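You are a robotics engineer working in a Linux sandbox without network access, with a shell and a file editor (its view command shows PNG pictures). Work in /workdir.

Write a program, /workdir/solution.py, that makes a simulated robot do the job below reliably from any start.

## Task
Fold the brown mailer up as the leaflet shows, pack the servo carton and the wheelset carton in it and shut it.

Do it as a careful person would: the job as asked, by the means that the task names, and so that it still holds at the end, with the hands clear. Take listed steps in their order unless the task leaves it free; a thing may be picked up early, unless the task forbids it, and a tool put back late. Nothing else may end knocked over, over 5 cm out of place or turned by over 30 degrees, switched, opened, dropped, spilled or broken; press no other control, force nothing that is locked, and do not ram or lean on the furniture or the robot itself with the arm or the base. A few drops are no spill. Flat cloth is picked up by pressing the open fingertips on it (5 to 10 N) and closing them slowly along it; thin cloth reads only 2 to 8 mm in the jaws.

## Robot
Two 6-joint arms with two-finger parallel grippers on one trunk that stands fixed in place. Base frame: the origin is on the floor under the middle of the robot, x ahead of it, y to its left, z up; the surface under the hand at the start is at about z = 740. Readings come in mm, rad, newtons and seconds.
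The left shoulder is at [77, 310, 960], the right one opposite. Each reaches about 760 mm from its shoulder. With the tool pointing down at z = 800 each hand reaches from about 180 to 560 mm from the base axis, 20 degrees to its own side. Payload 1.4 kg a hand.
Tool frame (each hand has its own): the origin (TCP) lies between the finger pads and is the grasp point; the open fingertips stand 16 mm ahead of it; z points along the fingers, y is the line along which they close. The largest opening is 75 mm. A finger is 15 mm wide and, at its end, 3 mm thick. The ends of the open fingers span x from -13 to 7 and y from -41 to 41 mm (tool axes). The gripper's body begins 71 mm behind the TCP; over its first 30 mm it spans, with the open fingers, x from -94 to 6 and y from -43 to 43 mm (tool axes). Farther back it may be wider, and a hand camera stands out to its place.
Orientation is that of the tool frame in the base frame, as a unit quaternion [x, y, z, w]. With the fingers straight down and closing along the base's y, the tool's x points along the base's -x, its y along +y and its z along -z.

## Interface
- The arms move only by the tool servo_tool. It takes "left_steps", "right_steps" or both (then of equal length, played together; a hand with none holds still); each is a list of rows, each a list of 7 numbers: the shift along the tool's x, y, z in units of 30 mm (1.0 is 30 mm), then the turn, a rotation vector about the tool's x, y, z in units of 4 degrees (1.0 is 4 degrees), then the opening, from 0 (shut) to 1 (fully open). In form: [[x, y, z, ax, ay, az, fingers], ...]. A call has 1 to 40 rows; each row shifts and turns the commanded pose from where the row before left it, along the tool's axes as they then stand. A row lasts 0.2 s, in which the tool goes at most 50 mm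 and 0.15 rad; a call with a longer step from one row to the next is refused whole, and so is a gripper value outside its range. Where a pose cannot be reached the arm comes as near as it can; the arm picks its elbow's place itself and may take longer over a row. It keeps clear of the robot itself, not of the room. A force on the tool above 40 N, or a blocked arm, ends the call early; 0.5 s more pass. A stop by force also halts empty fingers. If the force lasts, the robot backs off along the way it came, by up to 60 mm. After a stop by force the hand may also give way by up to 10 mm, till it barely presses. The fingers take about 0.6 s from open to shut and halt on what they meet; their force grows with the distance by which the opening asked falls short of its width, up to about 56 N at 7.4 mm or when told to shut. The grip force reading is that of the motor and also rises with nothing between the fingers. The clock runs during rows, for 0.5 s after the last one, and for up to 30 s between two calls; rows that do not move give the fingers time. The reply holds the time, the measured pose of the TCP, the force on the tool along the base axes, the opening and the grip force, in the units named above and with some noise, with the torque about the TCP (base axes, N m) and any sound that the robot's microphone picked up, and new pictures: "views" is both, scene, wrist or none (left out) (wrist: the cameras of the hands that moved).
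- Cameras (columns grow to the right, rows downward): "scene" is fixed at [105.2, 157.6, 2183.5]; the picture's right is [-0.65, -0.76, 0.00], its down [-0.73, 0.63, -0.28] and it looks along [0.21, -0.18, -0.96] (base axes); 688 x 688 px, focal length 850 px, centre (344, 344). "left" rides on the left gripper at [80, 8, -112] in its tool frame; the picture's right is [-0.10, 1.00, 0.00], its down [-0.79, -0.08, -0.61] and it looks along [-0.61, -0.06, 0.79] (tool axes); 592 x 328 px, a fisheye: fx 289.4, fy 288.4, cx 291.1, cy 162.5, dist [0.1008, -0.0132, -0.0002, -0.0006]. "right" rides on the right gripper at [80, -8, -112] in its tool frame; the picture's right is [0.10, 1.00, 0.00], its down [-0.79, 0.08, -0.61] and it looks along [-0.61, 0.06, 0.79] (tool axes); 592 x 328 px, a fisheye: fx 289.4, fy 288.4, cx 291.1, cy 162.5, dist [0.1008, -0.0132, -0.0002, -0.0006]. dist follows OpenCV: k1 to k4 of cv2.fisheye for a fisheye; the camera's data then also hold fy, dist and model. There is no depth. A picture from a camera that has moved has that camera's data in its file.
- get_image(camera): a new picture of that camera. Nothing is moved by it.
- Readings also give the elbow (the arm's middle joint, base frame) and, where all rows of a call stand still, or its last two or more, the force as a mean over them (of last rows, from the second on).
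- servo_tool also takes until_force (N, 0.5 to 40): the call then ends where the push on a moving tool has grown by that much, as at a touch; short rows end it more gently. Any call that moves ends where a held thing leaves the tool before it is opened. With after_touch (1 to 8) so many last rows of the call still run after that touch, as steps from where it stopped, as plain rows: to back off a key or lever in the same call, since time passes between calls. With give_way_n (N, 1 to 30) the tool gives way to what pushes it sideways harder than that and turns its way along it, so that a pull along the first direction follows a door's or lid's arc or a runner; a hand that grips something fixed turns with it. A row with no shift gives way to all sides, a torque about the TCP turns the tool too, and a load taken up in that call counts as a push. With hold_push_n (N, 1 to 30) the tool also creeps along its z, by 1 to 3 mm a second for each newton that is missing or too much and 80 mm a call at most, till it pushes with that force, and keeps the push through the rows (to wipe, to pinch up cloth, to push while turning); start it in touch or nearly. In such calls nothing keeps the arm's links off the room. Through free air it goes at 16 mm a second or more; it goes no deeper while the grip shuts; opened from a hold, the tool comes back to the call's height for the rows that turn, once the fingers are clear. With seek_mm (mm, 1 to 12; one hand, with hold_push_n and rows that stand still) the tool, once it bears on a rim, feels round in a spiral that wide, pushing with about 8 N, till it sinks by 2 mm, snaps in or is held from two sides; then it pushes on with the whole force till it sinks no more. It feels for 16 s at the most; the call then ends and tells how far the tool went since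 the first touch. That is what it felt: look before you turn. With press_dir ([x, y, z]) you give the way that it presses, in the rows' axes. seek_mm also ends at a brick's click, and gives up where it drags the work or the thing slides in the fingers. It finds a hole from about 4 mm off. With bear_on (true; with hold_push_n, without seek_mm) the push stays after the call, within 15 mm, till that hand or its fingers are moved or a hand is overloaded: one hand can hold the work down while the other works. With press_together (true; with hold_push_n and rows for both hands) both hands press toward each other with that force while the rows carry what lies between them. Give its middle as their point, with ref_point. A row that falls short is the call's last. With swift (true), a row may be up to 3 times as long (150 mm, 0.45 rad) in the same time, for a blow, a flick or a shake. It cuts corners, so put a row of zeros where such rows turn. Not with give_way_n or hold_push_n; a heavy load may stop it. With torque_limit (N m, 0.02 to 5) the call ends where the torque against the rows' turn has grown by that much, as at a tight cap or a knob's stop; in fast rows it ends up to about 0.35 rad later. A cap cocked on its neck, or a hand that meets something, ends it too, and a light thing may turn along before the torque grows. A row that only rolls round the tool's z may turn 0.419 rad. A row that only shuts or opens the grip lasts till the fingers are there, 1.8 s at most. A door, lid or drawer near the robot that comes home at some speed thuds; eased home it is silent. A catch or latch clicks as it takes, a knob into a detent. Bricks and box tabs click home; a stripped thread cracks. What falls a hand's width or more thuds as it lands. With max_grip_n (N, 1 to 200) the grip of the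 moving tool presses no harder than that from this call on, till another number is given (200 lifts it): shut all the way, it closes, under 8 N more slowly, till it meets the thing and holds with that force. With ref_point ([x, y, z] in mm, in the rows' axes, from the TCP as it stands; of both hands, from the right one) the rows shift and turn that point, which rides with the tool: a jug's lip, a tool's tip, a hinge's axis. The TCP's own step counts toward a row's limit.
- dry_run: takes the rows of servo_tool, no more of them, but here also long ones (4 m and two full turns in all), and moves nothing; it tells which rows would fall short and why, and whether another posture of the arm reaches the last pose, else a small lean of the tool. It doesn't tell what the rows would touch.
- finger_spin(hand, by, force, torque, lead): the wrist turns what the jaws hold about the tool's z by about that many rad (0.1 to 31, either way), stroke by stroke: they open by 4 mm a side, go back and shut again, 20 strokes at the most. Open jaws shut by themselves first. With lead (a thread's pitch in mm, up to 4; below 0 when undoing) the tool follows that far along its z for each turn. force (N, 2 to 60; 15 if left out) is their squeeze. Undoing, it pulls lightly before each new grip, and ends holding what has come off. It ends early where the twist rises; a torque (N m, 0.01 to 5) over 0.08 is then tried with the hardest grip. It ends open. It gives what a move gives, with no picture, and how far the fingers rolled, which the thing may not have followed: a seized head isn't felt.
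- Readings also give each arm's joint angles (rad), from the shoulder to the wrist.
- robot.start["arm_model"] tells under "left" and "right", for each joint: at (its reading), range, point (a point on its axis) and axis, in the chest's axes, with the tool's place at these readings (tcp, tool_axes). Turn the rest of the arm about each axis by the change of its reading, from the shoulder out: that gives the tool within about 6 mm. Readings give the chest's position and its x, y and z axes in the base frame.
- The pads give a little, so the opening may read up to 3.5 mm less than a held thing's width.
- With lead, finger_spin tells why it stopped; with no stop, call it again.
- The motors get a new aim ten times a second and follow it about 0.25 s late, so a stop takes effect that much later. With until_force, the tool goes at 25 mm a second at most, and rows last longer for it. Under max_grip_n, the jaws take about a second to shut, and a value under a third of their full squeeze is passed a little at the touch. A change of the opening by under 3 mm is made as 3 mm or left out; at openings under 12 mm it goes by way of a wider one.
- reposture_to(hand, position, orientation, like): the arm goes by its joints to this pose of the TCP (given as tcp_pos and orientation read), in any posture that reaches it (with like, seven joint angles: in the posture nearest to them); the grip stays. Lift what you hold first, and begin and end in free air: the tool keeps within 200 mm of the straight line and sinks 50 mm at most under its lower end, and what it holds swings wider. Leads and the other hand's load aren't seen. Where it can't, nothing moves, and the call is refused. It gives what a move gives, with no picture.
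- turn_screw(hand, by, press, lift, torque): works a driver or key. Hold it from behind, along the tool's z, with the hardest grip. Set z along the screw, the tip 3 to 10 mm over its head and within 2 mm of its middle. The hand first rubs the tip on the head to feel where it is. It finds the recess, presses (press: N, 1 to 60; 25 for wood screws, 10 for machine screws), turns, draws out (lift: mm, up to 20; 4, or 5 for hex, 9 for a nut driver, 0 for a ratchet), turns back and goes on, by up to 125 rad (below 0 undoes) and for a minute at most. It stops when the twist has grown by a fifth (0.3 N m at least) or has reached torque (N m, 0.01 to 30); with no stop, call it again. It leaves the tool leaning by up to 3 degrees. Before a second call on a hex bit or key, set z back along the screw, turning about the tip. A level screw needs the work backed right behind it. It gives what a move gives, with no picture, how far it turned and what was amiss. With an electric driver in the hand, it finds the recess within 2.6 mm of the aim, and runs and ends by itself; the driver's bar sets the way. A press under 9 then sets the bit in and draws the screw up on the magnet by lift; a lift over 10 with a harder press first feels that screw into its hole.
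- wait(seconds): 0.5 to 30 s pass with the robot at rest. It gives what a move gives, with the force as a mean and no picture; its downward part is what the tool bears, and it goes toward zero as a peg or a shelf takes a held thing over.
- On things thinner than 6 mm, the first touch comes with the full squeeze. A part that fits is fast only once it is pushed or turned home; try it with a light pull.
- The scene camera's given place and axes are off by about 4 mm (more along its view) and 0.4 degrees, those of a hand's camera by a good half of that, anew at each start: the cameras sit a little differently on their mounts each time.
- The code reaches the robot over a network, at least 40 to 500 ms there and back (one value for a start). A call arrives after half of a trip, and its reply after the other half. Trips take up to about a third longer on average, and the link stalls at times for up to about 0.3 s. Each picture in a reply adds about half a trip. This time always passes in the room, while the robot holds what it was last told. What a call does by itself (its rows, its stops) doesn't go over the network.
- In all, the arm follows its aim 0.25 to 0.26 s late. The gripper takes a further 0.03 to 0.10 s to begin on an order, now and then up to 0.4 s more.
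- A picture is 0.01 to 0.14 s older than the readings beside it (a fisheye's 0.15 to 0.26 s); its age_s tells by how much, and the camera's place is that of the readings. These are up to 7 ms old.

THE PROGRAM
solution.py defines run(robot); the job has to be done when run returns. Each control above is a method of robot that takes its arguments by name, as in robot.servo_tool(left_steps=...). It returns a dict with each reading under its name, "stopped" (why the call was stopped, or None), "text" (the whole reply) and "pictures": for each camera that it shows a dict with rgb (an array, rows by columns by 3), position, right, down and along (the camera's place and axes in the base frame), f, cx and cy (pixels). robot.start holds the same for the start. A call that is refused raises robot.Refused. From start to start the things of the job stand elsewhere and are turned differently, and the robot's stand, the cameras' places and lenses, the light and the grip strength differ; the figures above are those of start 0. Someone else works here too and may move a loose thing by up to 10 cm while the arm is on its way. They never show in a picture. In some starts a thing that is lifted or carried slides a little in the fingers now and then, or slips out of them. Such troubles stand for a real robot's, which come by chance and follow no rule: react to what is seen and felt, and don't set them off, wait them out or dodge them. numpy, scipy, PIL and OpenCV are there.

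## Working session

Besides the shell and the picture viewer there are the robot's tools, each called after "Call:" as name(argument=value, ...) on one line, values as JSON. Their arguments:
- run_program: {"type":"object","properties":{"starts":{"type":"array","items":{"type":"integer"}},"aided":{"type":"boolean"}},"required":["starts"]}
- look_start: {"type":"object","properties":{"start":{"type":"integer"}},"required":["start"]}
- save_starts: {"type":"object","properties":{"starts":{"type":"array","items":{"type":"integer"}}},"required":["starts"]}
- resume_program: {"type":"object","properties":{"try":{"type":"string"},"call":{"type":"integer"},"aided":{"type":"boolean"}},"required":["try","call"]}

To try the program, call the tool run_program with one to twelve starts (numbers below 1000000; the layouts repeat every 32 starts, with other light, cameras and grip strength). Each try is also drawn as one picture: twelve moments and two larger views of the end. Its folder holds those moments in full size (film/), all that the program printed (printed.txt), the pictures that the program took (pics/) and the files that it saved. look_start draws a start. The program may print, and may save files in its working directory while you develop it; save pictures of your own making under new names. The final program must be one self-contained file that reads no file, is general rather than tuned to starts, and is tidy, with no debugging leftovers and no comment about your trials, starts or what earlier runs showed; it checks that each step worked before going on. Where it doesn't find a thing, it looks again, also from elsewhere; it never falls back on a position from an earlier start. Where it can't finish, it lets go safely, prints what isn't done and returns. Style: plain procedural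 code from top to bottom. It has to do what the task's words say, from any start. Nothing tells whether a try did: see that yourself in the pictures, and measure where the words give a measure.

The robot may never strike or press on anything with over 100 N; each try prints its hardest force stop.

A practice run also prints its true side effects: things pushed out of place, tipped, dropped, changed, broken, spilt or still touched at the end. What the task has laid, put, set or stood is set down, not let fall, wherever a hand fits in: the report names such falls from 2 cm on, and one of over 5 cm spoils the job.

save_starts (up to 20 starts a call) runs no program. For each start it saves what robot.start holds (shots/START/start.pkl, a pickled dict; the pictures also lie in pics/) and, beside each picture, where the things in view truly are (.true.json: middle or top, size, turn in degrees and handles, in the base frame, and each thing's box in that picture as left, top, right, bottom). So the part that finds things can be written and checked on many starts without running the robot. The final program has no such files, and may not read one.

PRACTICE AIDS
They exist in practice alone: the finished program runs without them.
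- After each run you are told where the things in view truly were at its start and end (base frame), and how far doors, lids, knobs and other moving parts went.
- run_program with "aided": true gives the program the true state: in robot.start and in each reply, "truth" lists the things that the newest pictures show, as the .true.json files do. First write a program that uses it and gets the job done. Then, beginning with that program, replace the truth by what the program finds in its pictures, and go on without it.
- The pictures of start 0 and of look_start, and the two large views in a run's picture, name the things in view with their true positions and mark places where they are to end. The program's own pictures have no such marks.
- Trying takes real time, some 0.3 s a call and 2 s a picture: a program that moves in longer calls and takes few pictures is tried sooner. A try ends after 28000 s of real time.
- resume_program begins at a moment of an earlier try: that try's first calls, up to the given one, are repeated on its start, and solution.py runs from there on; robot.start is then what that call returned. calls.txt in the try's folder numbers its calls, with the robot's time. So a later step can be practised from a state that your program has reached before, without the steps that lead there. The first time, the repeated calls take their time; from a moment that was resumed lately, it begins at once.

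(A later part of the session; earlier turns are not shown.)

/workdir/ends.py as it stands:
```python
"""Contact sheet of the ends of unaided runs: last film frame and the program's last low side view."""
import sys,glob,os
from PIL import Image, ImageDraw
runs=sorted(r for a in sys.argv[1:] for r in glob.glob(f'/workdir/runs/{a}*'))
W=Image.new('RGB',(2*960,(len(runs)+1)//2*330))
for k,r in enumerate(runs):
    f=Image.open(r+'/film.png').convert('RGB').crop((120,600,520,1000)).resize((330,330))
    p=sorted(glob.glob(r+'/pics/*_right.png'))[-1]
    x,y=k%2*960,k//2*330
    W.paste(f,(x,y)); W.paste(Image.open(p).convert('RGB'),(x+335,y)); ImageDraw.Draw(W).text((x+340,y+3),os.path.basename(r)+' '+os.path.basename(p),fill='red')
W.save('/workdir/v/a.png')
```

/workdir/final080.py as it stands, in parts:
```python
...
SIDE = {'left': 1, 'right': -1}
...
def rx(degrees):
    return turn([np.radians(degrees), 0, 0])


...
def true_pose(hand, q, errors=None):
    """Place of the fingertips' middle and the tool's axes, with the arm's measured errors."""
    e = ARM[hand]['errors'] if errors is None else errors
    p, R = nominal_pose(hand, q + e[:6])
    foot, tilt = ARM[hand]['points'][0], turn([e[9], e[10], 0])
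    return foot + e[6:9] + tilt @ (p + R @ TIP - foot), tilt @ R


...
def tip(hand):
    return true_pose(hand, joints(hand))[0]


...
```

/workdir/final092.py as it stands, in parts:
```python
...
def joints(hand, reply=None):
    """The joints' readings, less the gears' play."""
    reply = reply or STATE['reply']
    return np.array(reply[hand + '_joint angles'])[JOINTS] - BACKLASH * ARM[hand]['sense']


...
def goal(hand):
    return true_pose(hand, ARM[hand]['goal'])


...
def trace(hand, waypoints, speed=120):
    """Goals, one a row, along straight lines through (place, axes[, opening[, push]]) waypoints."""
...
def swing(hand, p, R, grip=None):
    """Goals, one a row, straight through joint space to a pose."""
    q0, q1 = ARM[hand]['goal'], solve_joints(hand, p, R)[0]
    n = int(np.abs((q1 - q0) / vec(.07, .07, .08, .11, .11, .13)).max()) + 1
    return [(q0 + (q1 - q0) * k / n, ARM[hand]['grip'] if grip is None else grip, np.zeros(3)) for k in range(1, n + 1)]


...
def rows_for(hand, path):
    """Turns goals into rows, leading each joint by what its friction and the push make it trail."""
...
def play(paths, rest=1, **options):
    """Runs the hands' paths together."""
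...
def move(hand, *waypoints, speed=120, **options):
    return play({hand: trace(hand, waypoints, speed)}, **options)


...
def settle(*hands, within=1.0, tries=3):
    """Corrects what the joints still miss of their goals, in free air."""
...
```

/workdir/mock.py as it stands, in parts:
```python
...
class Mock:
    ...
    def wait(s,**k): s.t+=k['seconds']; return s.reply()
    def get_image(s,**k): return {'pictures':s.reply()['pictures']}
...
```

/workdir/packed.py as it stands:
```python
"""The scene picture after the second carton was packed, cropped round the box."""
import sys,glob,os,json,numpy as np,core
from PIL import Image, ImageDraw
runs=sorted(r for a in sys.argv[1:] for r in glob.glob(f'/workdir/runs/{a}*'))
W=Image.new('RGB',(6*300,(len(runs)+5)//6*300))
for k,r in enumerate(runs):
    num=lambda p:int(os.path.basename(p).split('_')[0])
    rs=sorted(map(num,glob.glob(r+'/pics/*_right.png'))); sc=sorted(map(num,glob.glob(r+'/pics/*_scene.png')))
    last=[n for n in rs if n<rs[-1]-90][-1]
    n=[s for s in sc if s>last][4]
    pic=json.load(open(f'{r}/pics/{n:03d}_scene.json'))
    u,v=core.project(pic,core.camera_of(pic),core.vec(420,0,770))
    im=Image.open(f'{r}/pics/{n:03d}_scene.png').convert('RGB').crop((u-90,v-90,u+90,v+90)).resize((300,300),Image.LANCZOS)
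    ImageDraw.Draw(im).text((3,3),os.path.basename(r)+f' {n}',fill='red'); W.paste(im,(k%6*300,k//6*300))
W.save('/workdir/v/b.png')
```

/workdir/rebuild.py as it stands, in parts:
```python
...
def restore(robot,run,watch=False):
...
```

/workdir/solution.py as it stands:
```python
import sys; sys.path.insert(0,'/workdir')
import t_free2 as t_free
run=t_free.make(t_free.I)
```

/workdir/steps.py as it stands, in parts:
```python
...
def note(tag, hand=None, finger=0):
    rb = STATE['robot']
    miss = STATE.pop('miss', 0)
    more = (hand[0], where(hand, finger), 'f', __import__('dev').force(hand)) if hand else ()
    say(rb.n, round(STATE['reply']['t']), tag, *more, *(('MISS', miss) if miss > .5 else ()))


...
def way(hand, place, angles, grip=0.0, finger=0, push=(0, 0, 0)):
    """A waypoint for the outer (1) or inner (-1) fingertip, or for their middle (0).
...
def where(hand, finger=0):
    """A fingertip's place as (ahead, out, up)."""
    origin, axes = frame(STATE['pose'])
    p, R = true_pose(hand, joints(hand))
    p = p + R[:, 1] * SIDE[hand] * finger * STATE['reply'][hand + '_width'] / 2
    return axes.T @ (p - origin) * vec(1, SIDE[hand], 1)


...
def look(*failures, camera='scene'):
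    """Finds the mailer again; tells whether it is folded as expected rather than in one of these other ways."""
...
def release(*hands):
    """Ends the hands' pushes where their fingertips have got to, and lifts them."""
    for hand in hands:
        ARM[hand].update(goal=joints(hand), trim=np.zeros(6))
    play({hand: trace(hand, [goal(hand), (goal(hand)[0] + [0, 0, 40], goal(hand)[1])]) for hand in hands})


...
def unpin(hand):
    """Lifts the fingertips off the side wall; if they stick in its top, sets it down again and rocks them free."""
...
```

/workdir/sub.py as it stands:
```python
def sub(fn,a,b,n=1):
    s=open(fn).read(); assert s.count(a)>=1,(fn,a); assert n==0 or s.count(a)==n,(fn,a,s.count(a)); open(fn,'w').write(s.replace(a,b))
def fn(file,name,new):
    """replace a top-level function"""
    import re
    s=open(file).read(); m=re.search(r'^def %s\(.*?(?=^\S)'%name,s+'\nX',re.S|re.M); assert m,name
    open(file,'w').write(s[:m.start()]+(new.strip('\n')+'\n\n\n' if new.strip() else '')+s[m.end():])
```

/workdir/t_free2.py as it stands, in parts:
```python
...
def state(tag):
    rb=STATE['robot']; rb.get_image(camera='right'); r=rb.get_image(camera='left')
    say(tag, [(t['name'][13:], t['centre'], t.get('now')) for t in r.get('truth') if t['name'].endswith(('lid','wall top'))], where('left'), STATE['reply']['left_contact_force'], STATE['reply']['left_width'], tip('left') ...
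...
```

Call:
resume_program(try="092_start6017", call=522, aided=true)

```text
start 6017: the program ran to its end; ended at 939 s after 7 calls; force stops 0; side effects: swap box left roll is still touched; picture: runs/099_start6017/film.png
truly, at the start (base frame, mm): brown mailer middle [382.0, -14.0, 741.0], turned -117.0 degrees; servo carton middle [351.0, 222.0, 750.0], turned -100.0 degrees; brown mailer inside top [385.0, -16.0, 743.0], turned -117.0 degrees; wheelset carton middle [403.0, -405.0, 749.0], turned 73.0 degrees; brown mailer front wall middle [305.0, 25.0, 741.0], turned to 0.0 degrees (shut 90.0, open 0.0); brown mailer left front ear middle [356.0, 121.0, 741.0], turned to -0.0 degrees (shut 90.0, open 0.0); brown mailer right front ear middle [256.0, -72.0, 741.0], turned to -0.0 degrees (shut 90.0, open 0.0); brown mailer left outer wall middle [437.0, 93.0, 741.0], turned to -0.0 degrees (shut 90.0, open 0.0); brown mailer right inner wall middle [293.0, -185.0, 741.0], turned to 0.0 degrees (shut 90.0, open 0.0); brown mailer right wall top middle [310.0, -154.0, 741.0], turned to 0.0 degrees (shut 90.0, open 0.0); brown mailer right outer wall middle [326.0, -122.0, 741.0], turned to -0.0 degrees (shut 90.0, open 0.0); brown mailer left wall top middle [454.0, 125.0, 741.0], turned to 0.0 degrees (shut 90.0, open 0.0); brown mailer right back ear middle [407.0, -150.0, 741.0], turned to 0.0 degrees (shut 90.0, open 0.0); brown mailer back wall middle [459.0, -54.0, 741.0], turned to -0.0 degrees (shut 90.0, open 0.0); brown mailer left inner wall middle [470.0, 156.0, 741.0], turned to 0.0 degrees (shut 90.0, open 0.0); brown mailer left back ear middle [507.0, 43.0, 741.0], turned to 0.0 degrees (shut 90.0, open 0.0)
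truly, at the end (base frame, mm): brown mailer middle [418.0, 23.0, 755.0], turned -90.0 degrees; brown mailer left wall top middle [426.0, 103.0, 826.0], turned to 84.6 degrees (shut 90.0, open 0.0); brown mailer left outer wall middle [422.0, 108.0, 794.0], turned to 89.6 degrees (shut 90.0, open 0.0); brown mailer left inner wall middle [422.0, 101.0, 795.0], turned to 94.8 degrees (shut 90.0, open 0.0); brown mailer lid middle [426.0, 18.0, 817.0], turned to 91.5 degrees (shut 90.0, open 0.0); brown mailer front wall middle [368.0, 20.0, 794.0], turned to 89.3 degrees (shut 90.0, open 0.0); brown mailer tuck flap middle [371.0, 20.0, 793.0], turned to 88.1 degrees (shut 90.0, open 0.0); brown mailer right wall top middle [426.0, -67.0, 813.0], turned to 87.9 degrees (shut 90.0, open 0.0); brown mailer back wall middle [475.0, 20.0, 781.0], turned to 91.0 degrees (shut 90.0, open 0.0); brown mailer right front ear middle [391.0, -65.0, 784.0], turned to 89.5 degrees (shut 90.0, open 0.0); brown mailer right lid wing middle [424.0, -54.0, 788.0], turned to 97.6 degrees (shut 90.0, open 0.0); brown mailer right inner wall middle [422.0, -61.0, 782.0], turned to 91.4 degrees (shut 90.0, open 0.0); brown mailer right outer wall middle [421.0, -68.0, 781.0], turned to 89.6 degrees (shut 90.0, open 0.0); mailer leaflet middle [786.0, -78.0, 873.0], turned -87.0 degrees; orange t-shirt middle [720.0, 395.0, 779.0], its own corners (two of the hem, then the upper outer ends) [[715.0, 315.0, 746.0], [698.0, 391.0, 745.0], [819.0, 411.0, 745.0], [647.0, 335.0, 747.0]], the middle of its top edge [774.0, 487.0, 746.0], 17% lying open; wash tub middle [730.0, 387.0, 782.0], turned -91.0 degrees
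truly, parts that move: brown mailer front wall turns from 90 (shut) to 0 (open) degrees: 0 at the start, 0 to 89.3 on the way, 89.3 at the end; brown mailer left front ear turns from 90 (shut) to 0 (open) degrees: -0 at the start, -0 to -0 on the way, -0 at the end; brown mailer right front ear turns from 90 (shut) to 0 (open) degrees: -0 at the start, -0 to 89.5 on the way, 89.5 at the end; brown mailer left outer wall turns from 90 (shut) to 0 (open) degrees: -0 at the start, -0 to 90.4 on the way, 89.6 at the end; brown mailer right inner wall turns from 90 (shut) to 0 (open) degrees: 0 at the start, 0 to 91.4 on the way, 91.4 at the end; brown mailer right wall top turns from 90 (shut) to 0 (open) degrees: 0 at the start, 0 to 87.9 on the way, 87.9 at the end; brown mailer right outer wall turns from 90 (shut) to 0 (open) degrees: -0 at the start, -0 to 89.6 on the way, 89.6 at the end; brown mailer left wall top turns from 90 (shut) to 0 (open) degrees: 0 at the start, 0 to 91.2 on the way, 84.6 at the end
before [('left wall top', [425.0, 100.0, 814.0], 87.0), ('lid', [425.0, 14.0, 808.0], 91.4), ('right wall top', [426.0, -71.0, 807.0], 87.9)] [  9.1 104.3  78.8] [2.3, -3.5, -9.6] 0.0 [0. 0. 0.]
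after release [('left wall top', [424.0, 100.0, 814.0], 86.7), ('lid', [425.0, 15.0, 808.0], 91.4), ('right wall top', [426.0, -71.0, 807.0], 87.9)] [  9.1 104.3  78.8] [2.3, -3.5, -9.6] 0.0 [0. 0. 0.]
after lift [('left wall top', [426.0, 103.0, 826.0], 84.6), ('lid', [426.0, 18.0, 817.0], 91.5), ('right wall top', [426.0, -67.0, 813.0], 87.9)] [ 10.3 107.   91.1] [-1.2, -1.0, -5.1] 0.0 [ 1.2  2.7 12.3]
```

```bash
cd /workdir && cat > t_pin.py <<'E'
from rebuild import *
def top():
    r=STATE['robot'].get_image(camera='scene')
    r=STATE['robot'].get_image(camera='left') if not any(t['name'].endswith('left wall top') for t in r['truth']) else r
    t=[t for t in r['truth'] if t['name'].endswith('left wall top')][0]
    return t['centre'], t['now']
def run(robot):
    rb=restore(robot,'092_start6017')
    look()
    hand='left'
    for angles,grip,up in (((0,57,90),0,71),((0,57,90),.4,71),((42,8,0),0,69)):
        play({hand: swing(hand, *way(hand, (-20, 200, 130), angles, grip)[:3])})
        for out,a in ((80,-8),(81,-3),(82,-8),(83,0),(84,-8),(82,0)):
            move(hand, way(hand, (0, 120, 100), angles,grip), way(hand, (a, out, 82), angles,grip), rest=0)
            settle(hand)
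            move(hand, way(hand,(a,out,up),angles,grip), speed=30,rest=0)
            move(hand, *[way(hand,(a,out,up),angles,grip,push=(0,-1.3,-F)) for F in (18,21,17,21,18)], speed=60,rest=4)
            STATE['reply']=rb.wait(seconds=15)
            w=where(hand); p0=tip(hand)
            ARM[hand].update(goal=joints(hand), trim=np.zeros(6)); p,R=goal(hand)
            R2=rx(-26 if angles[0] else -10)@R
            move(hand,(p,R),(p,R2),(p+[0,10,25],R2),speed=60)
            c,n=top()
            print(angles,grip,out,w,c,n,goal(hand)[0]-tip(hand))
            if c[2]>809:
                for tilt in (25,70,10,70):
                    move(hand, (p0, goal(hand)[1]), (p0, way(hand, p, (tilt, 8, 0))[1] if angles[0] else R), speed=60)
                    release(hand); c,n=top(); print('  rock',tilt,c,n,goal(hand)[0]-tip(hand))
                    if c[2]<=809: break
                else: return
            look()
        move(hand, way(hand, (-20, 200, 130), angles, grip))
E
echo "import sys; sys.path.insert(0,'/workdir')
from t_pin import run" > solution.py
```

```text
(no output)
```

Call:
resume_program(try="092_start6017", call=489, aided=true)

```text
start 6017: the program ran to its end; ended at 1439 s after 189 calls; force stops 0; side effects: none; picture: runs/100_start6017/film.png
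truly, at the start (base frame, mm): brown mailer middle [382.0, -14.0, 741.0], turned -117.0 degrees; servo carton middle [351.0, 222.0, 750.0], turned -100.0 degrees; brown mailer inside top [385.0, -16.0, 743.0], turned -117.0 degrees; wheelset carton middle [403.0, -405.0, 749.0], turned 73.0 degrees; brown mailer front wall middle [305.0, 25.0, 741.0], turned to 0.0 degrees (shut 90.0, open 0.0); brown mailer left front ear middle [356.0, 121.0, 741.0], turned to -0.0 degrees (shut 90.0, open 0.0); brown mailer right front ear middle [256.0, -72.0, 741.0], turned to -0.0 degrees (shut 90.0, open 0.0); brown mailer left outer wall middle [437.0, 93.0, 741.0], turned to -0.0 degrees (shut 90.0, open 0.0); brown mailer right inner wall middle [293.0, -185.0, 741.0], turned to 0.0 degrees (shut 90.0, open 0.0); brown mailer right wall top middle [310.0, -154.0, 741.0], turned to 0.0 degrees (shut 90.0, open 0.0); brown mailer right outer wall middle [326.0, -122.0, 741.0], turned to -0.0 degrees (shut 90.0, open 0.0); brown mailer left wall top middle [454.0, 125.0, 741.0], turned to 0.0 degrees (shut 90.0, open 0.0); brown mailer right back ear middle [407.0, -150.0, 741.0], turned to 0.0 degrees (shut 90.0, open 0.0); brown mailer back wall middle [459.0, -54.0, 741.0], turned to -0.0 degrees (shut 90.0, open 0.0); brown mailer left inner wall middle [470.0, 156.0, 741.0], turned to 0.0 degrees (shut 90.0, open 0.0); brown mailer left back ear middle [507.0, 43.0, 741.0], turned to 0.0 degrees (shut 90.0, open 0.0)
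truly, at the end (base frame, mm): brown mailer middle [426.0, 19.0, 741.0], turned -93.0 degrees; servo carton middle [426.0, 45.0, 753.0], turned -2.0 degrees; brown mailer inside top [430.0, 18.0, 743.0], turned -93.0 degrees; wheelset carton middle [422.0, -11.0, 752.0], turned -3.0 degrees; brown mailer left lid wing middle [462.0, 93.0, 859.0], turned to 92.1 degrees (shut 90.0, open 0.0); brown mailer left wall top middle [431.0, 104.0, 807.0], turned to 89.8 degrees (shut 90.0, open 0.0); brown mailer left outer wall middle [431.0, 107.0, 774.0], turned to 89.6 degrees (shut 90.0, open 0.0); brown mailer left inner wall middle [431.0, 100.0, 775.0], turned to 89.6 degrees (shut 90.0, open 0.0); brown mailer tuck flap middle [457.0, 17.0, 924.0], turned to 64.2 degrees (shut 90.0, open 0.0); brown mailer lid middle [481.0, 15.0, 859.0], turned to -0.9 degrees (shut 90.0, open 0.0); brown mailer front wall middle [372.0, 22.0, 774.0], turned to 90.3 degrees (shut 90.0, open 0.0); brown mailer back wall middle [480.0, 15.0, 774.0], turned to 89.6 degrees (shut 90.0, open 0.0); brown mailer right lid wing middle [453.0, -57.0, 860.0], turned to 97.5 degrees (shut 90.0, open 0.0); brown mailer right wall top middle [421.0, -66.0, 807.0], turned to 87.8 degrees (shut 90.0, open 0.0); brown mailer right inner wall middle [421.0, -63.0, 775.0], turned to 91.6 degrees (shut 90.0, open 0.0); brown mailer right outer wall middle [421.0, -70.0, 774.0], turned to 89.6 degrees (shut 90.0, open 0.0)
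truly, parts that move: brown mailer front wall turns from 90 (shut) to 0 (open) degrees: 0 at the start, 0 to 90.5 on the way, 90.3 at the end; brown mailer left front ear turns from 90 (shut) to 0 (open) degrees: -0 at the start, -0 to -0 on the way, -0 at the end; brown mailer right front ear turns from 90 (shut) to 0 (open) degrees: -0 at the start, -0 to -0 on the way, -0 at the end; brown mailer left outer wall turns from 90 (shut) to 0 (open) degrees: -0 at the start, -0 to 90.4 on the way, 89.6 at the end; brown mailer right inner wall turns from 90 (shut) to 0 (open) degrees: 0 at the start, 0 to 91.6 on the way, 91.6 at the end; brown mailer right wall top turns from 90 (shut) to 0 (open) degrees: 0 at the start, 0 to 88 on the way, 87.8 at the end; brown mailer right outer wall turns from 90 (shut) to 0 (open) degrees: -0 at the start, -0 to 89.6 on the way, 89.6 at the end; brown mailer left wall top turns from 90 (shut) to 0 (open) degrees: 0 at the start, 0 to 94.9 on the way, 89.8 at the end
(0, 57, 90) 0 80 [-8.4 79.3 64.2] [429.0, 90.0, 806.0] 93.8 [0.8 0.5 1.9]
(0, 57, 90) 0 81 [-4.5 79.4 65.2] [429.0, 90.0, 806.0] 93.8 [ 0.2 -0.8  3.3]
(0, 57, 90) 0 82 [-12.4  79.3  64.9] [429.0, 94.0, 806.0] 93.4 [0.5 0.2 1.1]
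(0, 57, 90) 0 83 [-3.5 83.8 65.4] [429.0, 94.0, 806.0] 93.4 [0.9 0.4 1.9]
(0, 57, 90) 0 84 [-6.2 86.5 64.1] [429.0, 94.0, 806.0] 93.3 [ 0.5 -0.6  2.8]
(0, 57, 90) 0 82 [-2.1 79.2 64.6] [429.0, 96.0, 806.0] 93.7 [-0.   0.2  1.7]
(0, 57, 90) 0.4 80 [-10.8  79.8  64.8] [429.0, 98.0, 806.0] 93.5 [0.3 0.1 2.7]
(0, 57, 90) 0.4 81 [-8.2 79.7 64.7] [431.0, 99.0, 806.0] 93.2 [-0.2 -1.4  2.2]
(0, 57, 90) 0.4 82 [-9.6 83.2 66.2] [431.0, 99.0, 806.0] 93.1 [-0.4 -2.1  0.9]
(0, 57, 90) 0.4 83 [-5.2 79.7 64.9] [431.0, 100.0, 806.0] 93.2 [-0.1 -0.9  1.9]
(0, 57, 90) 0.4 84 [-10.3  85.8  64.7] [431.0, 100.0, 806.0] 93.1 [-2.7 -0.8  0.1]
(0, 57, 90) 0.4 82 [-0.1 83.9 66.1] [431.0, 100.0, 806.0] 93.1 [ 0.8 -1.5  1.1]
(42, 8, 0) 0 80 [-9.8 80.4 61.3] [431.0, 103.0, 806.0] 93.1 [-0.2 -1.2  1.7]
(42, 8, 0) 0 81 [-4.3 82.9 62.2] [431.0, 103.0, 806.0] 93.1 [ 0.  -1.1  2.4]
(42, 8, 0) 0 82 [-10.9  84.5  62.2] [431.0, 104.0, 806.0] 93.0 [-1.2 -1.5  1.2]
(42, 8, 0) 0 83 [-1.2 85.9 61.2] [431.0, 104.0, 807.0] 89.8 [-1.3 -0.3  1.9]
(42, 8, 0) 0 84 [-12.9  85.3  62.2] [431.0, 104.0, 807.0] 89.8 [-2.1 -1.2  2. ]
(42, 8, 0) 0 82 [-1.8 83.  62.4] [431.0, 104.0, 807.0] 89.8 [-1.3 -0.4  1.7]
```

```bash
cd /workdir && cat >> t_free2.py <<'E'
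def J(hand, other):
    move(hand, (*goal(hand), ARM[hand]['grip'], vec(-1,0,-12)))
    p, R = goal(other)
    rows_for(other, trace(other, [(p + [0, -2, 21], R)]))
    move(other, (p + [0, -3, -11], R), (p + [0, -3, -11], way(other, p, (42, 8, 0))[1]), speed=60)
    state('down')
    unpin(other)
def K(hand, other):
    move(hand, (*goal(hand), ARM[hand]['grip'], vec(-1,0,-12)))
    p, R = goal(other)
    rows_for(other, trace(other, [(p + [0, -2, 21], R)]))
    move(other, (p + [0, -3, -11], R), speed=60)
    state('down')
    unpin(other)
E
echo "import sys; sys.path.insert(0,'/workdir')
import t_free2 as t_free
run=t_free.make(t_free.K)" > solution.py
```

```text
(no output)
```

Call:
resume_program(try="092_start6017", call=522, aided=true)

```text
start 6017: the program ran to its end; ended at 948 s after 14 calls; force stops 0; side effects: none; picture: runs/101_start6017/film.png
truly, at the start (base frame, mm): brown mailer middle [382.0, -14.0, 741.0], turned -117.0 degrees; servo carton middle [351.0, 222.0, 750.0], turned -100.0 degrees; brown mailer inside top [385.0, -16.0, 743.0], turned -117.0 degrees; wheelset carton middle [403.0, -405.0, 749.0], turned 73.0 degrees; brown mailer front wall middle [305.0, 25.0, 741.0], turned to 0.0 degrees (shut 90.0, open 0.0); brown mailer left front ear middle [356.0, 121.0, 741.0], turned to -0.0 degrees (shut 90.0, open 0.0); brown mailer right front ear middle [256.0, -72.0, 741.0], turned to -0.0 degrees (shut 90.0, open 0.0); brown mailer left outer wall middle [437.0, 93.0, 741.0], turned to -0.0 degrees (shut 90.0, open 0.0); brown mailer right inner wall middle [293.0, -185.0, 741.0], turned to 0.0 degrees (shut 90.0, open 0.0); brown mailer right wall top middle [310.0, -154.0, 741.0], turned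 to 0.0 degrees (shut 90.0, open 0.0); brown mailer right outer wall middle [326.0, -122.0, 741.0], turned to -0.0 degrees (shut 90.0, open 0.0); brown mailer left wall top middle [454.0, 125.0, 741.0], turned to 0.0 degrees (shut 90.0, open 0.0); brown mailer right back ear middle [407.0, -150.0, 741.0], turned to 0.0 degrees (shut 90.0, open 0.0); brown mailer back wall middle [459.0, -54.0, 741.0], turned to -0.0 degrees (shut 90.0, open 0.0); brown mailer left inner wall middle [470.0, 156.0, 741.0], turned to 0.0 degrees (shut 90.0, open 0.0); brown mailer left back ear middle [507.0, 43.0, 741.0], turned to 0.0 degrees (shut 90.0, open 0.0)
truly, at the end (base frame, mm): brown mailer left wall top middle [430.0, 101.0, 807.0], turned to 81.3 degrees (shut 90.0, open 0.0); brown mailer left lid wing middle [431.0, 92.0, 780.0], turned to 92.5 degrees (shut 90.0, open 0.0); brown mailer left inner wall middle [430.0, 97.0, 776.0], turned to 98.0 degrees (shut 90.0, open 0.0); brown mailer left outer wall middle [430.0, 104.0, 774.0], turned to 89.6 degrees (shut 90.0, open 0.0); brown mailer lid middle [430.0, 16.0, 804.0], turned to 91.5 degrees (shut 90.0, open 0.0); brown mailer left front ear middle [399.0, 101.0, 773.0], turned to 89.5 degrees (shut 90.0, open 0.0); brown mailer front wall middle [375.0, 16.0, 774.0], turned to 89.3 degrees (shut 90.0, open 0.0); brown mailer tuck flap middle [378.0, 16.0, 773.0], turned to 88.1 degrees (shut 90.0, open 0.0); brown mailer right wall top middle [429.0, -69.0, 807.0], turned to 87.9 degrees (shut 90.0, open 0.0); brown mailer right lid wing middle [430.0, -58.0, 780.0], turned to 97.6 degrees (shut 90.0, open 0.0); brown mailer right front ear middle [398.0, -69.0, 773.0], turned to 89.5 degrees (shut 90.0, open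 0.0); brown mailer right inner wall middle [429.0, -66.0, 775.0], turned to 91.4 degrees (shut 90.0, open 0.0); brown mailer back wall middle [483.0, 15.0, 774.0], turned to 91.0 degrees (shut 90.0, open 0.0); brown mailer right outer wall middle [429.0, -73.0, 774.0], turned to 89.6 degrees (shut 90.0, open 0.0); mailer leaflet middle [786.0, -78.0, 873.0], turned -87.0 degrees; orange t-shirt middle [720.0, 395.0, 779.0], its own corners (two of the hem, then the upper outer ends) [[715.0, 315.0, 746.0], [698.0, 391.0, 745.0], [819.0, 411.0, 745.0], [647.0, 335.0, 747.0]], the middle of its top edge [774.0, 487.0, 746.0], 17% lying open
truly, parts that move: brown mailer front wall turns from 90 (shut) to 0 (open) degrees: 0 at the start, 0 to 89.3 on the way, 89.3 at the end; brown mailer left front ear turns from 90 (shut) to 0 (open) degrees: -0 at the start, -0 to 89.5 on the way, 89.5 at the end; brown mailer right front ear turns from 90 (shut) to 0 (open) degrees: -0 at the start, -0 to 89.5 on the way, 89.5 at the end; brown mailer left outer wall turns from 90 (shut) to 0 (open) degrees: -0 at the start, -0 to 90.4 on the way, 89.6 at the end; brown mailer right inner wall turns from 90 (shut) to 0 (open) degrees: 0 at the start, 0 to 91.4 on the way, 91.4 at the end; brown mailer right wall top turns from 90 (shut) to 0 (open) degrees: 0 at the start, 0 to 87.9 on the way, 87.9 at the end; brown mailer right outer wall turns from 90 (shut) to 0 (open) degrees: -0 at the start, -0 to 89.6 on the way, 89.6 at the end; brown mailer left wall top turns from 90 (shut) to 0 (open) degrees: 0 at the start, 0 to 91.2 on the way, 81.3 at the end
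814.0], 87.0), ('lid', [425.0, 14.0, 808.0], 91.4), ('right wall top', [426.0, -71.0, 807.0], 87.9)] [  9.1 104.3  78.8] [2.3, -3.5, -9.6] 0.0 [0. 0. 0.]
down [('left wall top', [425.0, 99.0, 807.0], 84.3), ('lid', [426.0, 15.0, 804.0], 91.4), ('right wall top', [426.0, -71.0, 807.0], 87.9)] [  9.8 103.7  70. ] [-6.1, 2.1, 3.3] 0.0 [0.7 2.4 2.3]
7 939 unpin [-2.7 -3.9 29.6] l [ 12.6 107.5  80.4] f [-4.2  1.  -0. ]
9 944 unpin [-8.  -7.3 -5.3] l [ 23.4 114.8 120.9] f [ -0.6  -6.1 -12.9]
after release [('lid', [429.0, 16.0, 804.0], 91.4), ('left wall top', [429.0, 101.0, 807.0], 81.3), ('right wall top', [428.0, -70.0, 807.0], 87.9)] [ 23.4 114.8 120.9] [-0.3, -1.4, -1.3] 0.0 [8.  7.3 5.3]
after lift [('left wall top', [430.0, 101.0, 807.0], 81.3), ('lid', [430.0, 16.0, 804.0], 91.5), ('right wall top', [429.0, -69.0, 807.0], 87.9)] [ 23.  114.9 121.6] [-1.1, -1.2, -2.7] 0.0 [7.6 7.4 6. ]
```

```bash
cd /workdir && python3 - <<'E'
from sub import *
fn('steps.py','unpin','''def unpin(hand):
    """Lifts the fingertips off the side wall; while they stick in its top, goes down again and rocks them free."""
    p, R = true_pose(hand, joints(hand))
    release(hand)
    for degrees in (17, -28, 22, -28):
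        note('unpin %s' % (goal(hand)[0] - tip(hand)), hand)
        if goal(hand)[0][2] - tip(hand)[2] < 6:
            return
        move(hand, (p, goal(hand)[1]), (p, rx(degrees * SIDE[hand]) @ R), speed=60)
        release(hand)
''')
E
python3 build.py && python3 -c "import solution" && diff final080.py solution.py; cp solution.py final102.py; cp steps.py steps102.py
```

```text
1091c1091
<     swept = degrees == top and np.abs((p + give(p) - tip(hand)) @ flap).max() < 15 and np.linalg.norm(give(p)) < 20
---
>     swept = degrees == top and np.abs((p + give(p) - tip(hand)) @ flap / (24, 15, 18)).max() < 1 and np.linalg.norm(give(p)) < 20
1404c1404
<     for _ in range(4):
---
>     for attempt in range(4):
1417c1417
<         if look({wing: 10}) and swept:
---
>         if look({wing: 10}) and (swept or attempt > 1):
1427c1427
<     for _ in range(5):
---
>     for attempt in range(5):
1430c1430
<         clear, swept = way(other, (50, 175, 166), clamp, .95), None
---
>         clear, swept = way(other, (50, 175, 166), clamp, .95), False
1438c1438
<                 swept = swing_flap(hand, crease, course, 150, 32, (20, 170, 220), 4, inward=0)
---
>                 swept = swing_flap(hand, crease, course, 150, 32, (20, 170, 220), 4, inward=0) or attempt > 1
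1480a1481,1491
> def unpin(hand):
>     """Lifts the fingertips off the side wall; while they stick in its top, goes down again and rocks them free."""
>     p, R = true_pose(hand, joints(hand))
>     release(hand)
>     for degrees in (17, -28, 22, -28):
>         if goal(hand)[0][2] - tip(hand)[2] < 6:
>             return
>         move(hand, (p, goal(hand)[1]), (p, rx(degrees * SIDE[hand]) @ R), speed=60)
>         release(hand)
> 
> 
1521,1524c1532,1535
<     for lid, up in ((80, 82), (90, 84)):
<         move(hand, fork(hand, on_lid(lid, 74), vec(-86, up), -1, 4), speed=40)
<     release(OTHER[hand])
<     move(hand, fork(hand, on_lid(91, 74), vec(-86, 84), -1, 8), speed=40, rest=30)
---
>     for lid, up, newtons in ((80, 82, 4), (90, 84, 4), (91, 84, 12)):
>         move(hand, fork(hand, on_lid(lid, 74), vec(-86, up), -1, newtons), speed=40)
>     unpin(OTHER[hand])
>     play({hand: stay(hand)}, rest=30)
1559c1570
<             release(other)
---
>             unpin(other)
1570c1581
<         release(other)
---
>         unpin(other)
```

Call:
run_program(starts=[6049,6051,6055,6038,6042,6031])

```text
start 6049: the program ran to its end; ended at 1067 s after 535 calls; force stops 0; side effects: none; picture: runs/102_start6049/film.png
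truly, at the start (base frame, mm): brown mailer middle [382.0, -14.0, 741.0], turned -117.0 degrees; servo carton middle [351.0, 222.0, 750.0], turned -100.0 degrees; brown mailer inside top [385.0, -16.0, 743.0], turned -117.0 degrees; wheelset carton middle [403.0, -405.0, 749.0], turned 73.0 degrees; brown mailer left inner wall middle [470.0, 156.0, 741.0], turned to 0.0 degrees (shut 90.0, open 0.0); brown mailer right inner wall middle [293.0, -185.0, 741.0], turned to 0.0 degrees (shut 90.0, open 0.0); orange t-shirt middle [720.0, 394.0, 779.0], its own corners (two of the hem, then the upper outer ends) [[715.0, 313.0, 746.0], [697.0, 389.0, 745.0], [818.0, 410.0, 745.0], [647.0, 333.0, 747.0]], the middle of its top edge [773.0, 486.0, 746.0], 17% lying open; brown mailer left front ear middle [356.0, 121.0, 741.0], turned to -0.0 degrees (shut 90.0, open 0.0); brown mailer left wall top middle [454.0, 125.0, 741.0], turned to 0.0 degrees (shut 90.0, open 0.0); wash tub middle [730.0, 385.0, 782.0], turned -90.0 degrees; brown mailer right wall top middle [310.0, -154.0, 741.0], turned to 0.0 degrees (shut 90.0, open 0.0)
truly, at the end (base frame, mm): brown mailer middle [429.0, 6.0, 741.0], turned -87.0 degrees; servo carton middle [431.0, 34.0, 753.0], turned 4.0 degrees
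truly, parts that move: brown mailer left inner wall turns from 90 (shut) to 0 (open) degrees: 0 at the start, 0 to 135.9 on the way, 91.5 at the end; brown mailer right inner wall turns from 90 (shut) to 0 (open) degrees: 0 at the start, 0 to 111.2 on the way, 91.4 at the end; brown mailer left front ear turns from 90 (shut) to 0 (open) degrees: -0 at the start, -8.5 to 149.9 on the way, 89.5 at the end; brown mailer left wall top turns from 90 (shut) to 0 (open) degrees: 0 at the start, -0.1 to 89.2 on the way, 87.8 at the end; brown mailer right wall top turns from 90 (shut) to 0 (open) degrees: 0 at the start, 0 to 89.4 on the way, 88 at the end; brown mailer front wall turns from 90 (shut) to 0 (open) degrees: 0 at the start, 0 to 139.1 on the way, 89.3 at the end; brown mailer left outer wall turns from 90 (shut) to 0 (open) degrees: -0 at the start, -0 to 90.4 on the way, 89.6 at the end; brown mailer back wall turns from 90 (shut) to 0 (open) degrees: -0 at the start, -0 to 138.3 on the way, 91 at the end
Done: the mailer is folded, packed and shut.

start 6051: the program ran to its end; ended at 1062 s after 556 calls; force stops 0; side effects: none; picture: runs/102_start6051/film.png
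truly, at the start (base frame, mm): brown mailer middle [495.0, 23.0, 741.0], turned -131.0 degrees; servo carton middle [496.0, 303.0, 750.0], turned -28.0 degrees; brown mailer inside top [498.0, 20.0, 743.0], turned -131.0 degrees; wheelset carton middle [497.0, -322.0, 749.0], turned -42.0 degrees; brown mailer front wall middle [430.0, 79.0, 741.0], turned to 0.0 degrees (shut 90.0, open 0.0); brown mailer right front ear middle [359.0, -3.0, 741.0], turned to -0.0 degrees (shut 90.0, open 0.0); brown mailer left front ear middle [502.0, 161.0, 741.0], turned to -0.0 degrees (shut 90.0, open 0.0); brown mailer right outer wall middle [415.0, -69.0, 741.0], turned to -0.0 degrees (shut 90.0, open 0.0); brown mailer right wall top middle [392.0, -96.0, 741.0], turned to 0.0 degrees (shut 90.0, open 0.0); brown mailer right inner wall middle [369.0, -122.0, 741.0], turned to 0.0 degrees (shut 90.0, open 0.0); brown mailer left outer wall middle [574.0, 114.0, 741.0], turned to -0.0 degrees (shut 90.0, open 0.0); brown mailer left wall top middle [598.0, 141.0, 741.0], turned to 0.0 degrees (shut 90.0, open 0.0); brown mailer back wall middle [560.0, -34.0, 741.0], turned to -0.0 degrees (shut 90.0, open 0.0); brown mailer right back ear middle [488.0, -115.0, 741.0], turned to 0.0 degrees (shut 90.0, open 0.0); brown mailer left inner wall middle [621.0, 167.0, 741.0], turned to 0.0 degrees (shut 90.0, open 0.0); brown mailer left back ear middle [631.0, 49.0, 741.0], turned to 0.0 degrees (shut 90.0, open 0.0)
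truly, at the end (base frame, mm): brown mailer middle [433.0, -2.0, 741.0], turned -90.0 degrees; servo carton middle [433.0, 24.0, 753.0], turned 0.0 degrees
truly, parts that move: brown mailer front wall turns from 90 (shut) to 0 (open) degrees: 0 at the start, -0.1 to 137.3 on the way, 89.3 at the end; brown mailer right front ear turns from 90 (shut) to 0 (open) degrees: -0 at the start, -5 to 149.3 on the way, 89.5 at the end; brown mailer left front ear turns from 90 (shut) to 0 (open) degrees: -0 at the start, -5 to 150.2 on the way, 89.5 at the end; brown mailer right outer wall turns from 90 (shut) to 0 (open) degrees: -0 at the start, -0 to 90.4 on the way, 89.6 at the end; brown mailer right wall top turns from 90 (shut) to 0 (open) degrees: 0 at the start, 0 to 88.8 on the way, 87.4 at the end; brown mailer right inner wall turns from 90 (shut) to 0 (open) degrees: 0 at the start, 0 to 113.4 on the way, 91.9 at the end; brown mailer left outer wall turns from 90 (shut) to 0 (open) degrees: -0 at the start, -0.3 to 90.4 on the way, 89.6 at the end; brown mailer left wall top turns from 90 (shut) to 0 (open) degrees: 0 at the start, -0.2 to 98.8 on the way, 88.9 at the end
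Done: the mailer is folded, packed and shut.

start 6055: the program ran to its end; ended at 1091 s after 526 calls; force stops 0; side effects: none; picture: runs/102_start6055/film.png
truly, at the start (base frame, mm): brown mailer middle [481.0, -68.0, 741.0], turned -136.0 degrees; servo carton middle [471.0, 208.0, 750.0], turned 70.0 degrees; brown mailer inside top [484.0, -71.0, 743.0], turned -136.0 degrees; wheelset carton middle [485.0, -438.0, 749.0], turned 83.0 degrees; brown mailer right front ear middle [344.0, -82.0, 741.0], turned to -0.0 degrees (shut 90.0, open 0.0); brown mailer front wall middle [422.0, -6.0, 741.0], turned to 0.0 degrees (shut 90.0, open 0.0); brown mailer left front ear middle [501.0, 69.0, 741.0], turned to -0.0 degrees (shut 90.0, open 0.0); brown mailer right outer wall middle [394.0, -152.0, 741.0], turned to -0.0 degrees (shut 90.0, open 0.0); brown mailer right wall top middle [368.0, -177.0, 741.0], turned to 0.0 degrees (shut 90.0, open 0.0); brown mailer right inner wall middle [343.0, -201.0, 741.0], turned to 0.0 degrees (shut 90.0, open 0.0); brown mailer left outer wall middle [569.0, 16.0, 741.0], turned to -0.0 degrees (shut 90.0, open 0.0); brown mailer right back ear middle [462.0, -205.0, 741.0], turned to 0.0 degrees (shut 90.0, open 0.0); brown mailer left wall top middle [595.0, 41.0, 741.0], turned to 0.0 degrees (shut 90.0, open 0.0); brown mailer back wall middle [542.0, -131.0, 741.0], turned to -0.0 degrees (shut 90.0, open 0.0); brown mailer left inner wall middle [620.0, 65.0, 741.0], turned to 0.0 degrees (shut 90.0, open 0.0); brown mailer left back ear middle [619.0, -54.0, 741.0], turned to 0.0 degrees (shut 90.0, open 0.0)
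truly, at the end (base frame, mm): brown mailer middle [427.0, -6.0, 741.0], turned -92.0 degrees; servo carton middle [430.0, 22.0, 753.0], turned -1.0 degrees
truly, parts that move: brown mailer right front ear turns from 90 (shut) to 0 (open) degrees: -0 at the start, -3.4 to 153 on the way, 89.5 at the end; brown mailer front wall turns from 90 (shut) to 0 (open) degrees: 0 at the start, 0 to 136.3 on the way, 89.3 at the end; brown mailer left front ear turns from 90 (shut) to 0 (open) degrees: -0 at the start, -3.4 to 149.4 on the way, 89.5 at the end; brown mailer right outer wall turns from 90 (shut) to 0 (open) degrees: -0 at the start, -0.6 to 90.4 on the way, 89.6 at the end; brown mailer right wall top turns from 90 (shut) to 0 (open) degrees: 0 at the start, 0 to 89.1 on the way, 87.7 at the end; brown mailer right inner wall turns from 90 (shut) to 0 (open) degrees: 0 at the start, 0 to 113.3 on the way, 91.6 at the end; brown mailer left outer wall turns from 90 (shut) to 0 (open) degrees: -0 at the start, -0 to 90.4 on the way, 89.6 at the end; brown mailer right back ear turns from 90 (shut) to 0 (open) degrees: 0 at the start, -0.9 to 151.9 on the way, 89.5 at the end
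Done: the mailer is folded, packed and shut.

start 6038: the program ran to its end; ended at 1018 s after 538 calls; force stops 0; side effects: none; picture: runs/102_start6038/film.png
truly, at the start (base frame, mm): brown mailer middle [431.0, -123.0, 741.0], turned -113.0 degrees; servo carton middle [489.0, 290.0, 750.0], turned -54.0 degrees; brown mailer inside top [435.0, -124.0, 743.0], turned -113.0 degrees; wheelset carton middle [483.0, -357.0, 749.0], turned -22.0 degrees; brown mailer right inner wall middle [354.0, -299.0, 741.0], turned to 0.0 degrees (shut 90.0, open 0.0); brown mailer right wall top middle [368.0, -267.0, 741.0], turned to 0.0 degrees (shut 90.0, open 0.0); brown mailer right outer wall middle [383.0, -234.0, 741.0], turned to -0.0 degrees (shut 90.0, open 0.0); brown mailer right back ear middle [466.0, -256.0, 741.0], turned to 0.0 degrees (shut 90.0, open 0.0); brown mailer right front ear middle [310.0, -189.0, 741.0], turned to -0.0 degrees (shut 90.0, open 0.0); brown mailer right lid wing middle [548.0, -284.0, 741.0], turned to 0.0 degrees (shut 90.0, open 0.0)
truly, at the end (base frame, mm): brown mailer middle [424.0, -4.0, 741.0], turned -91.0 degrees; servo carton middle [426.0, 21.0, 753.0], turned 0.0 degrees
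truly, parts that move: brown mailer right inner wall turns from 90 (shut) to 0 (open) degrees: 0 at the start, 0 to 117 on the way, 91.9 at the end; brown mailer right wall top turns from 90 (shut) to 0 (open) degrees: 0 at the start, 0 to 88.8 on the way, 87.4 at the end; brown mailer right outer wall turns from 90 (shut) to 0 (open) degrees: -0 at the start, -0.3 to 90.5 on the way, 89.6 at the end; brown mailer right back ear turns from 90 (shut) to 0 (open) degrees: 0 at the start, -0.9 to 153.6 on the way, 89.5 at the end; brown mailer right front ear turns from 90 (shut) to 0 (open) degrees: -0 at the start, -4.9 to 160.1 on the way, 89.5 at the end; brown mailer right lid wing turns from 90 (shut) to 0 (open) degrees: 0 at the start, 0 to 159.4 on the way, 94 at the end; brown mailer left front ear turns from 90 (shut) to 0 (open) degrees: -0 at the start, -4.9 to 149 on the way, 89.5 at the end; brown mailer front wall turns from 90 (shut) to 0 (open) degrees: 0 at the start, 0 to 137.3 on the way, 89.3 at the end
Done: the mailer is folded, packed and shut.

start 6042: the program ran to its end; ended at 1055 s after 565 calls; force stops 0; side effects: none; picture: runs/102_start6042/film.png
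truly, at the start (base frame, mm): brown mailer middle [351.0, -41.0, 741.0], turned -69.0 degrees; servo carton middle [402.0, 352.0, 750.0], turned -18.0 degrees; brown mailer inside top [355.0, -39.0, 743.0], turned -69.0 degrees; wheelset carton middle [425.0, -347.0, 749.0], turned 103.0 degrees; brown mailer left outer wall middle [307.0, 72.0, 741.0], turned to -0.0 degrees (shut 90.0, open 0.0); brown mailer left wall top middle [294.0, 105.0, 741.0], turned to 0.0 degrees (shut 90.0, open 0.0); brown mailer right front ear middle [312.0, -173.0, 741.0], turned to -0.0 degrees (shut 90.0, open 0.0); brown mailer left inner wall middle [281.0, 138.0, 741.0], turned to 0.0 degrees (shut 90.0, open 0.0); brown mailer front wall middle [271.0, -72.0, 741.0], turned to 0.0 degrees (shut 90.0, open 0.0); brown mailer left back ear middle [390.0, 92.0, 741.0], turned to 0.0 degrees (shut 90.0, open 0.0); brown mailer right outer wall middle [395.0, -153.0, 741.0], turned to -0.0 degrees (shut 90.0, open 0.0); brown mailer left front ear middle [232.0, 29.0, 741.0], turned to -0.0 degrees (shut 90.0, open 0.0); brown mailer right wall top middle [408.0, -187.0, 741.0], turned to 0.0 degrees (shut 90.0, open 0.0); brown mailer right inner wall middle [421.0, -220.0, 741.0], turned to 0.0 degrees (shut 90.0, open 0.0); brown mailer back wall middle [432.0, -9.0, 741.0], turned to -0.0 degrees (shut 90.0, open 0.0); brown mailer left lid wing middle [474.0, 116.0, 741.0], turned to 0.0 degrees (shut 90.0, open 0.0)
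truly, at the end (base frame, mm): brown mailer middle [421.0, 5.0, 741.0], turned -88.0 degrees; servo carton middle [423.0, 30.0, 753.0], turned 3.0 degrees; brown mailer inside top [425.0, 5.0, 743.0], turned -88.0 degrees; wheelset carton middle [423.0, -21.0, 752.0], turned -177.0 degrees
truly, parts that move: brown mailer left outer wall turns from 90 (shut) to 0 (open) degrees: -0 at the start, -0 to 90.5 on the way, 89.6 at the end; brown mailer left wall top turns from 90 (shut) to 0 (open) degrees: 0 at the start, 0 to 88.5 on the way, 87.2 at the end; brown mailer right front ear turns from 90 (shut) to 0 (open) degrees: -0 at the start, -5.6 to 149.4 on the way, 89.5 at the end; brown mailer left inner wall turns from 90 (shut) to 0 (open) degrees: 0 at the start, 0 to 123.1 on the way, 92.2 at the end; brown mailer front wall turns from 90 (shut) to 0 (open) degrees: 0 at the start, 0 to 137.6 on the way, 89.2 at the end; brown mailer left back ear turns from 90 (shut) to 0 (open) degrees: 0 at the start, -0.9 to 154 on the way, 89.5 at the end; brown mailer right outer wall turns from 90 (shut) to 0 (open) degrees: -0 at the start, -0 to 90.4 on the way, 89.6 at the end; brown mailer left front ear turns from 90 (shut) to 0 (open) degrees: -0 at the start, -5.6 to 150.8 on the way, 89.5 at the end
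Done: the mailer is folded, packed and shut.

start 6031: the program ran to its end; ended at 1158 s after 574 calls; force stops 0; side effects: none; picture: runs/102_start6031/film.png
truly, at the start (base frame, mm): brown mailer middle [466.0, -48.0, 741.0], turned -102.0 degrees; servo carton middle [497.0, 254.0, 750.0], turned 159.0 degrees; brown mailer inside top [470.0, -49.0, 743.0], turned -102.0 degrees; wheelset carton middle [537.0, -374.0, 749.0], turned 172.0 degrees; brown mailer right inner wall middle [425.0, -236.0, 741.0], turned to 0.0 degrees (shut 90.0, open 0.0); brown mailer right wall top middle [433.0, -202.0, 741.0], turned to 0.0 degrees (shut 90.0, open 0.0)
truly, at the end (base frame, mm): brown mailer middle [423.0, -2.0, 741.0], turned -93.0 degrees; servo carton middle [424.0, 22.0, 753.0], turned 178.0 degrees
truly, parts that move: brown mailer right inner wall turns from 90 (shut) to 0 (open) degrees: 0 at the start, 0 to 127.3 on the way, 92.1 at the end; brown mailer right wall top turns from 90 (shut) to 0 (open) degrees: 0 at the start, 0 to 88.7 on the way, 87.3 at the end; brown mailer front wall turns from 90 (shut) to 0 (open) degrees: 0 at the start, -0.1 to 138.3 on the way, 89.3 at the end; brown mailer left front ear turns from 90 (shut) to 0 (open) degrees: -0 at the start, -6.8 to 148.9 on the way, 89.5 at the end; brown mailer left outer wall turns from 90 (shut) to 0 (open) degrees: -0 at the start, -0 to 90.4 on the way, 89.6 at the end; brown mailer left wall top turns from 90 (shut) to 0 (open) degrees: 0 at the start, -0.2 to 98.8 on the way, 89.5 at the end; brown mailer right front ear turns from 90 (shut) to 0 (open) degrees: -0 at the start, -6.8 to 153.3 on the way, 89.5 at the end; brown mailer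 left inner wall turns from 90 (shut) to 0 (open) degrees: 0 at the start, 0 to 110 on the way, 89.8 at the end
Done: the mailer is folded, packed and shut.
```

```bash
cd /workdir && python3 ends.py 102 && python3 packed.py 102
```

```text
(no output)
```

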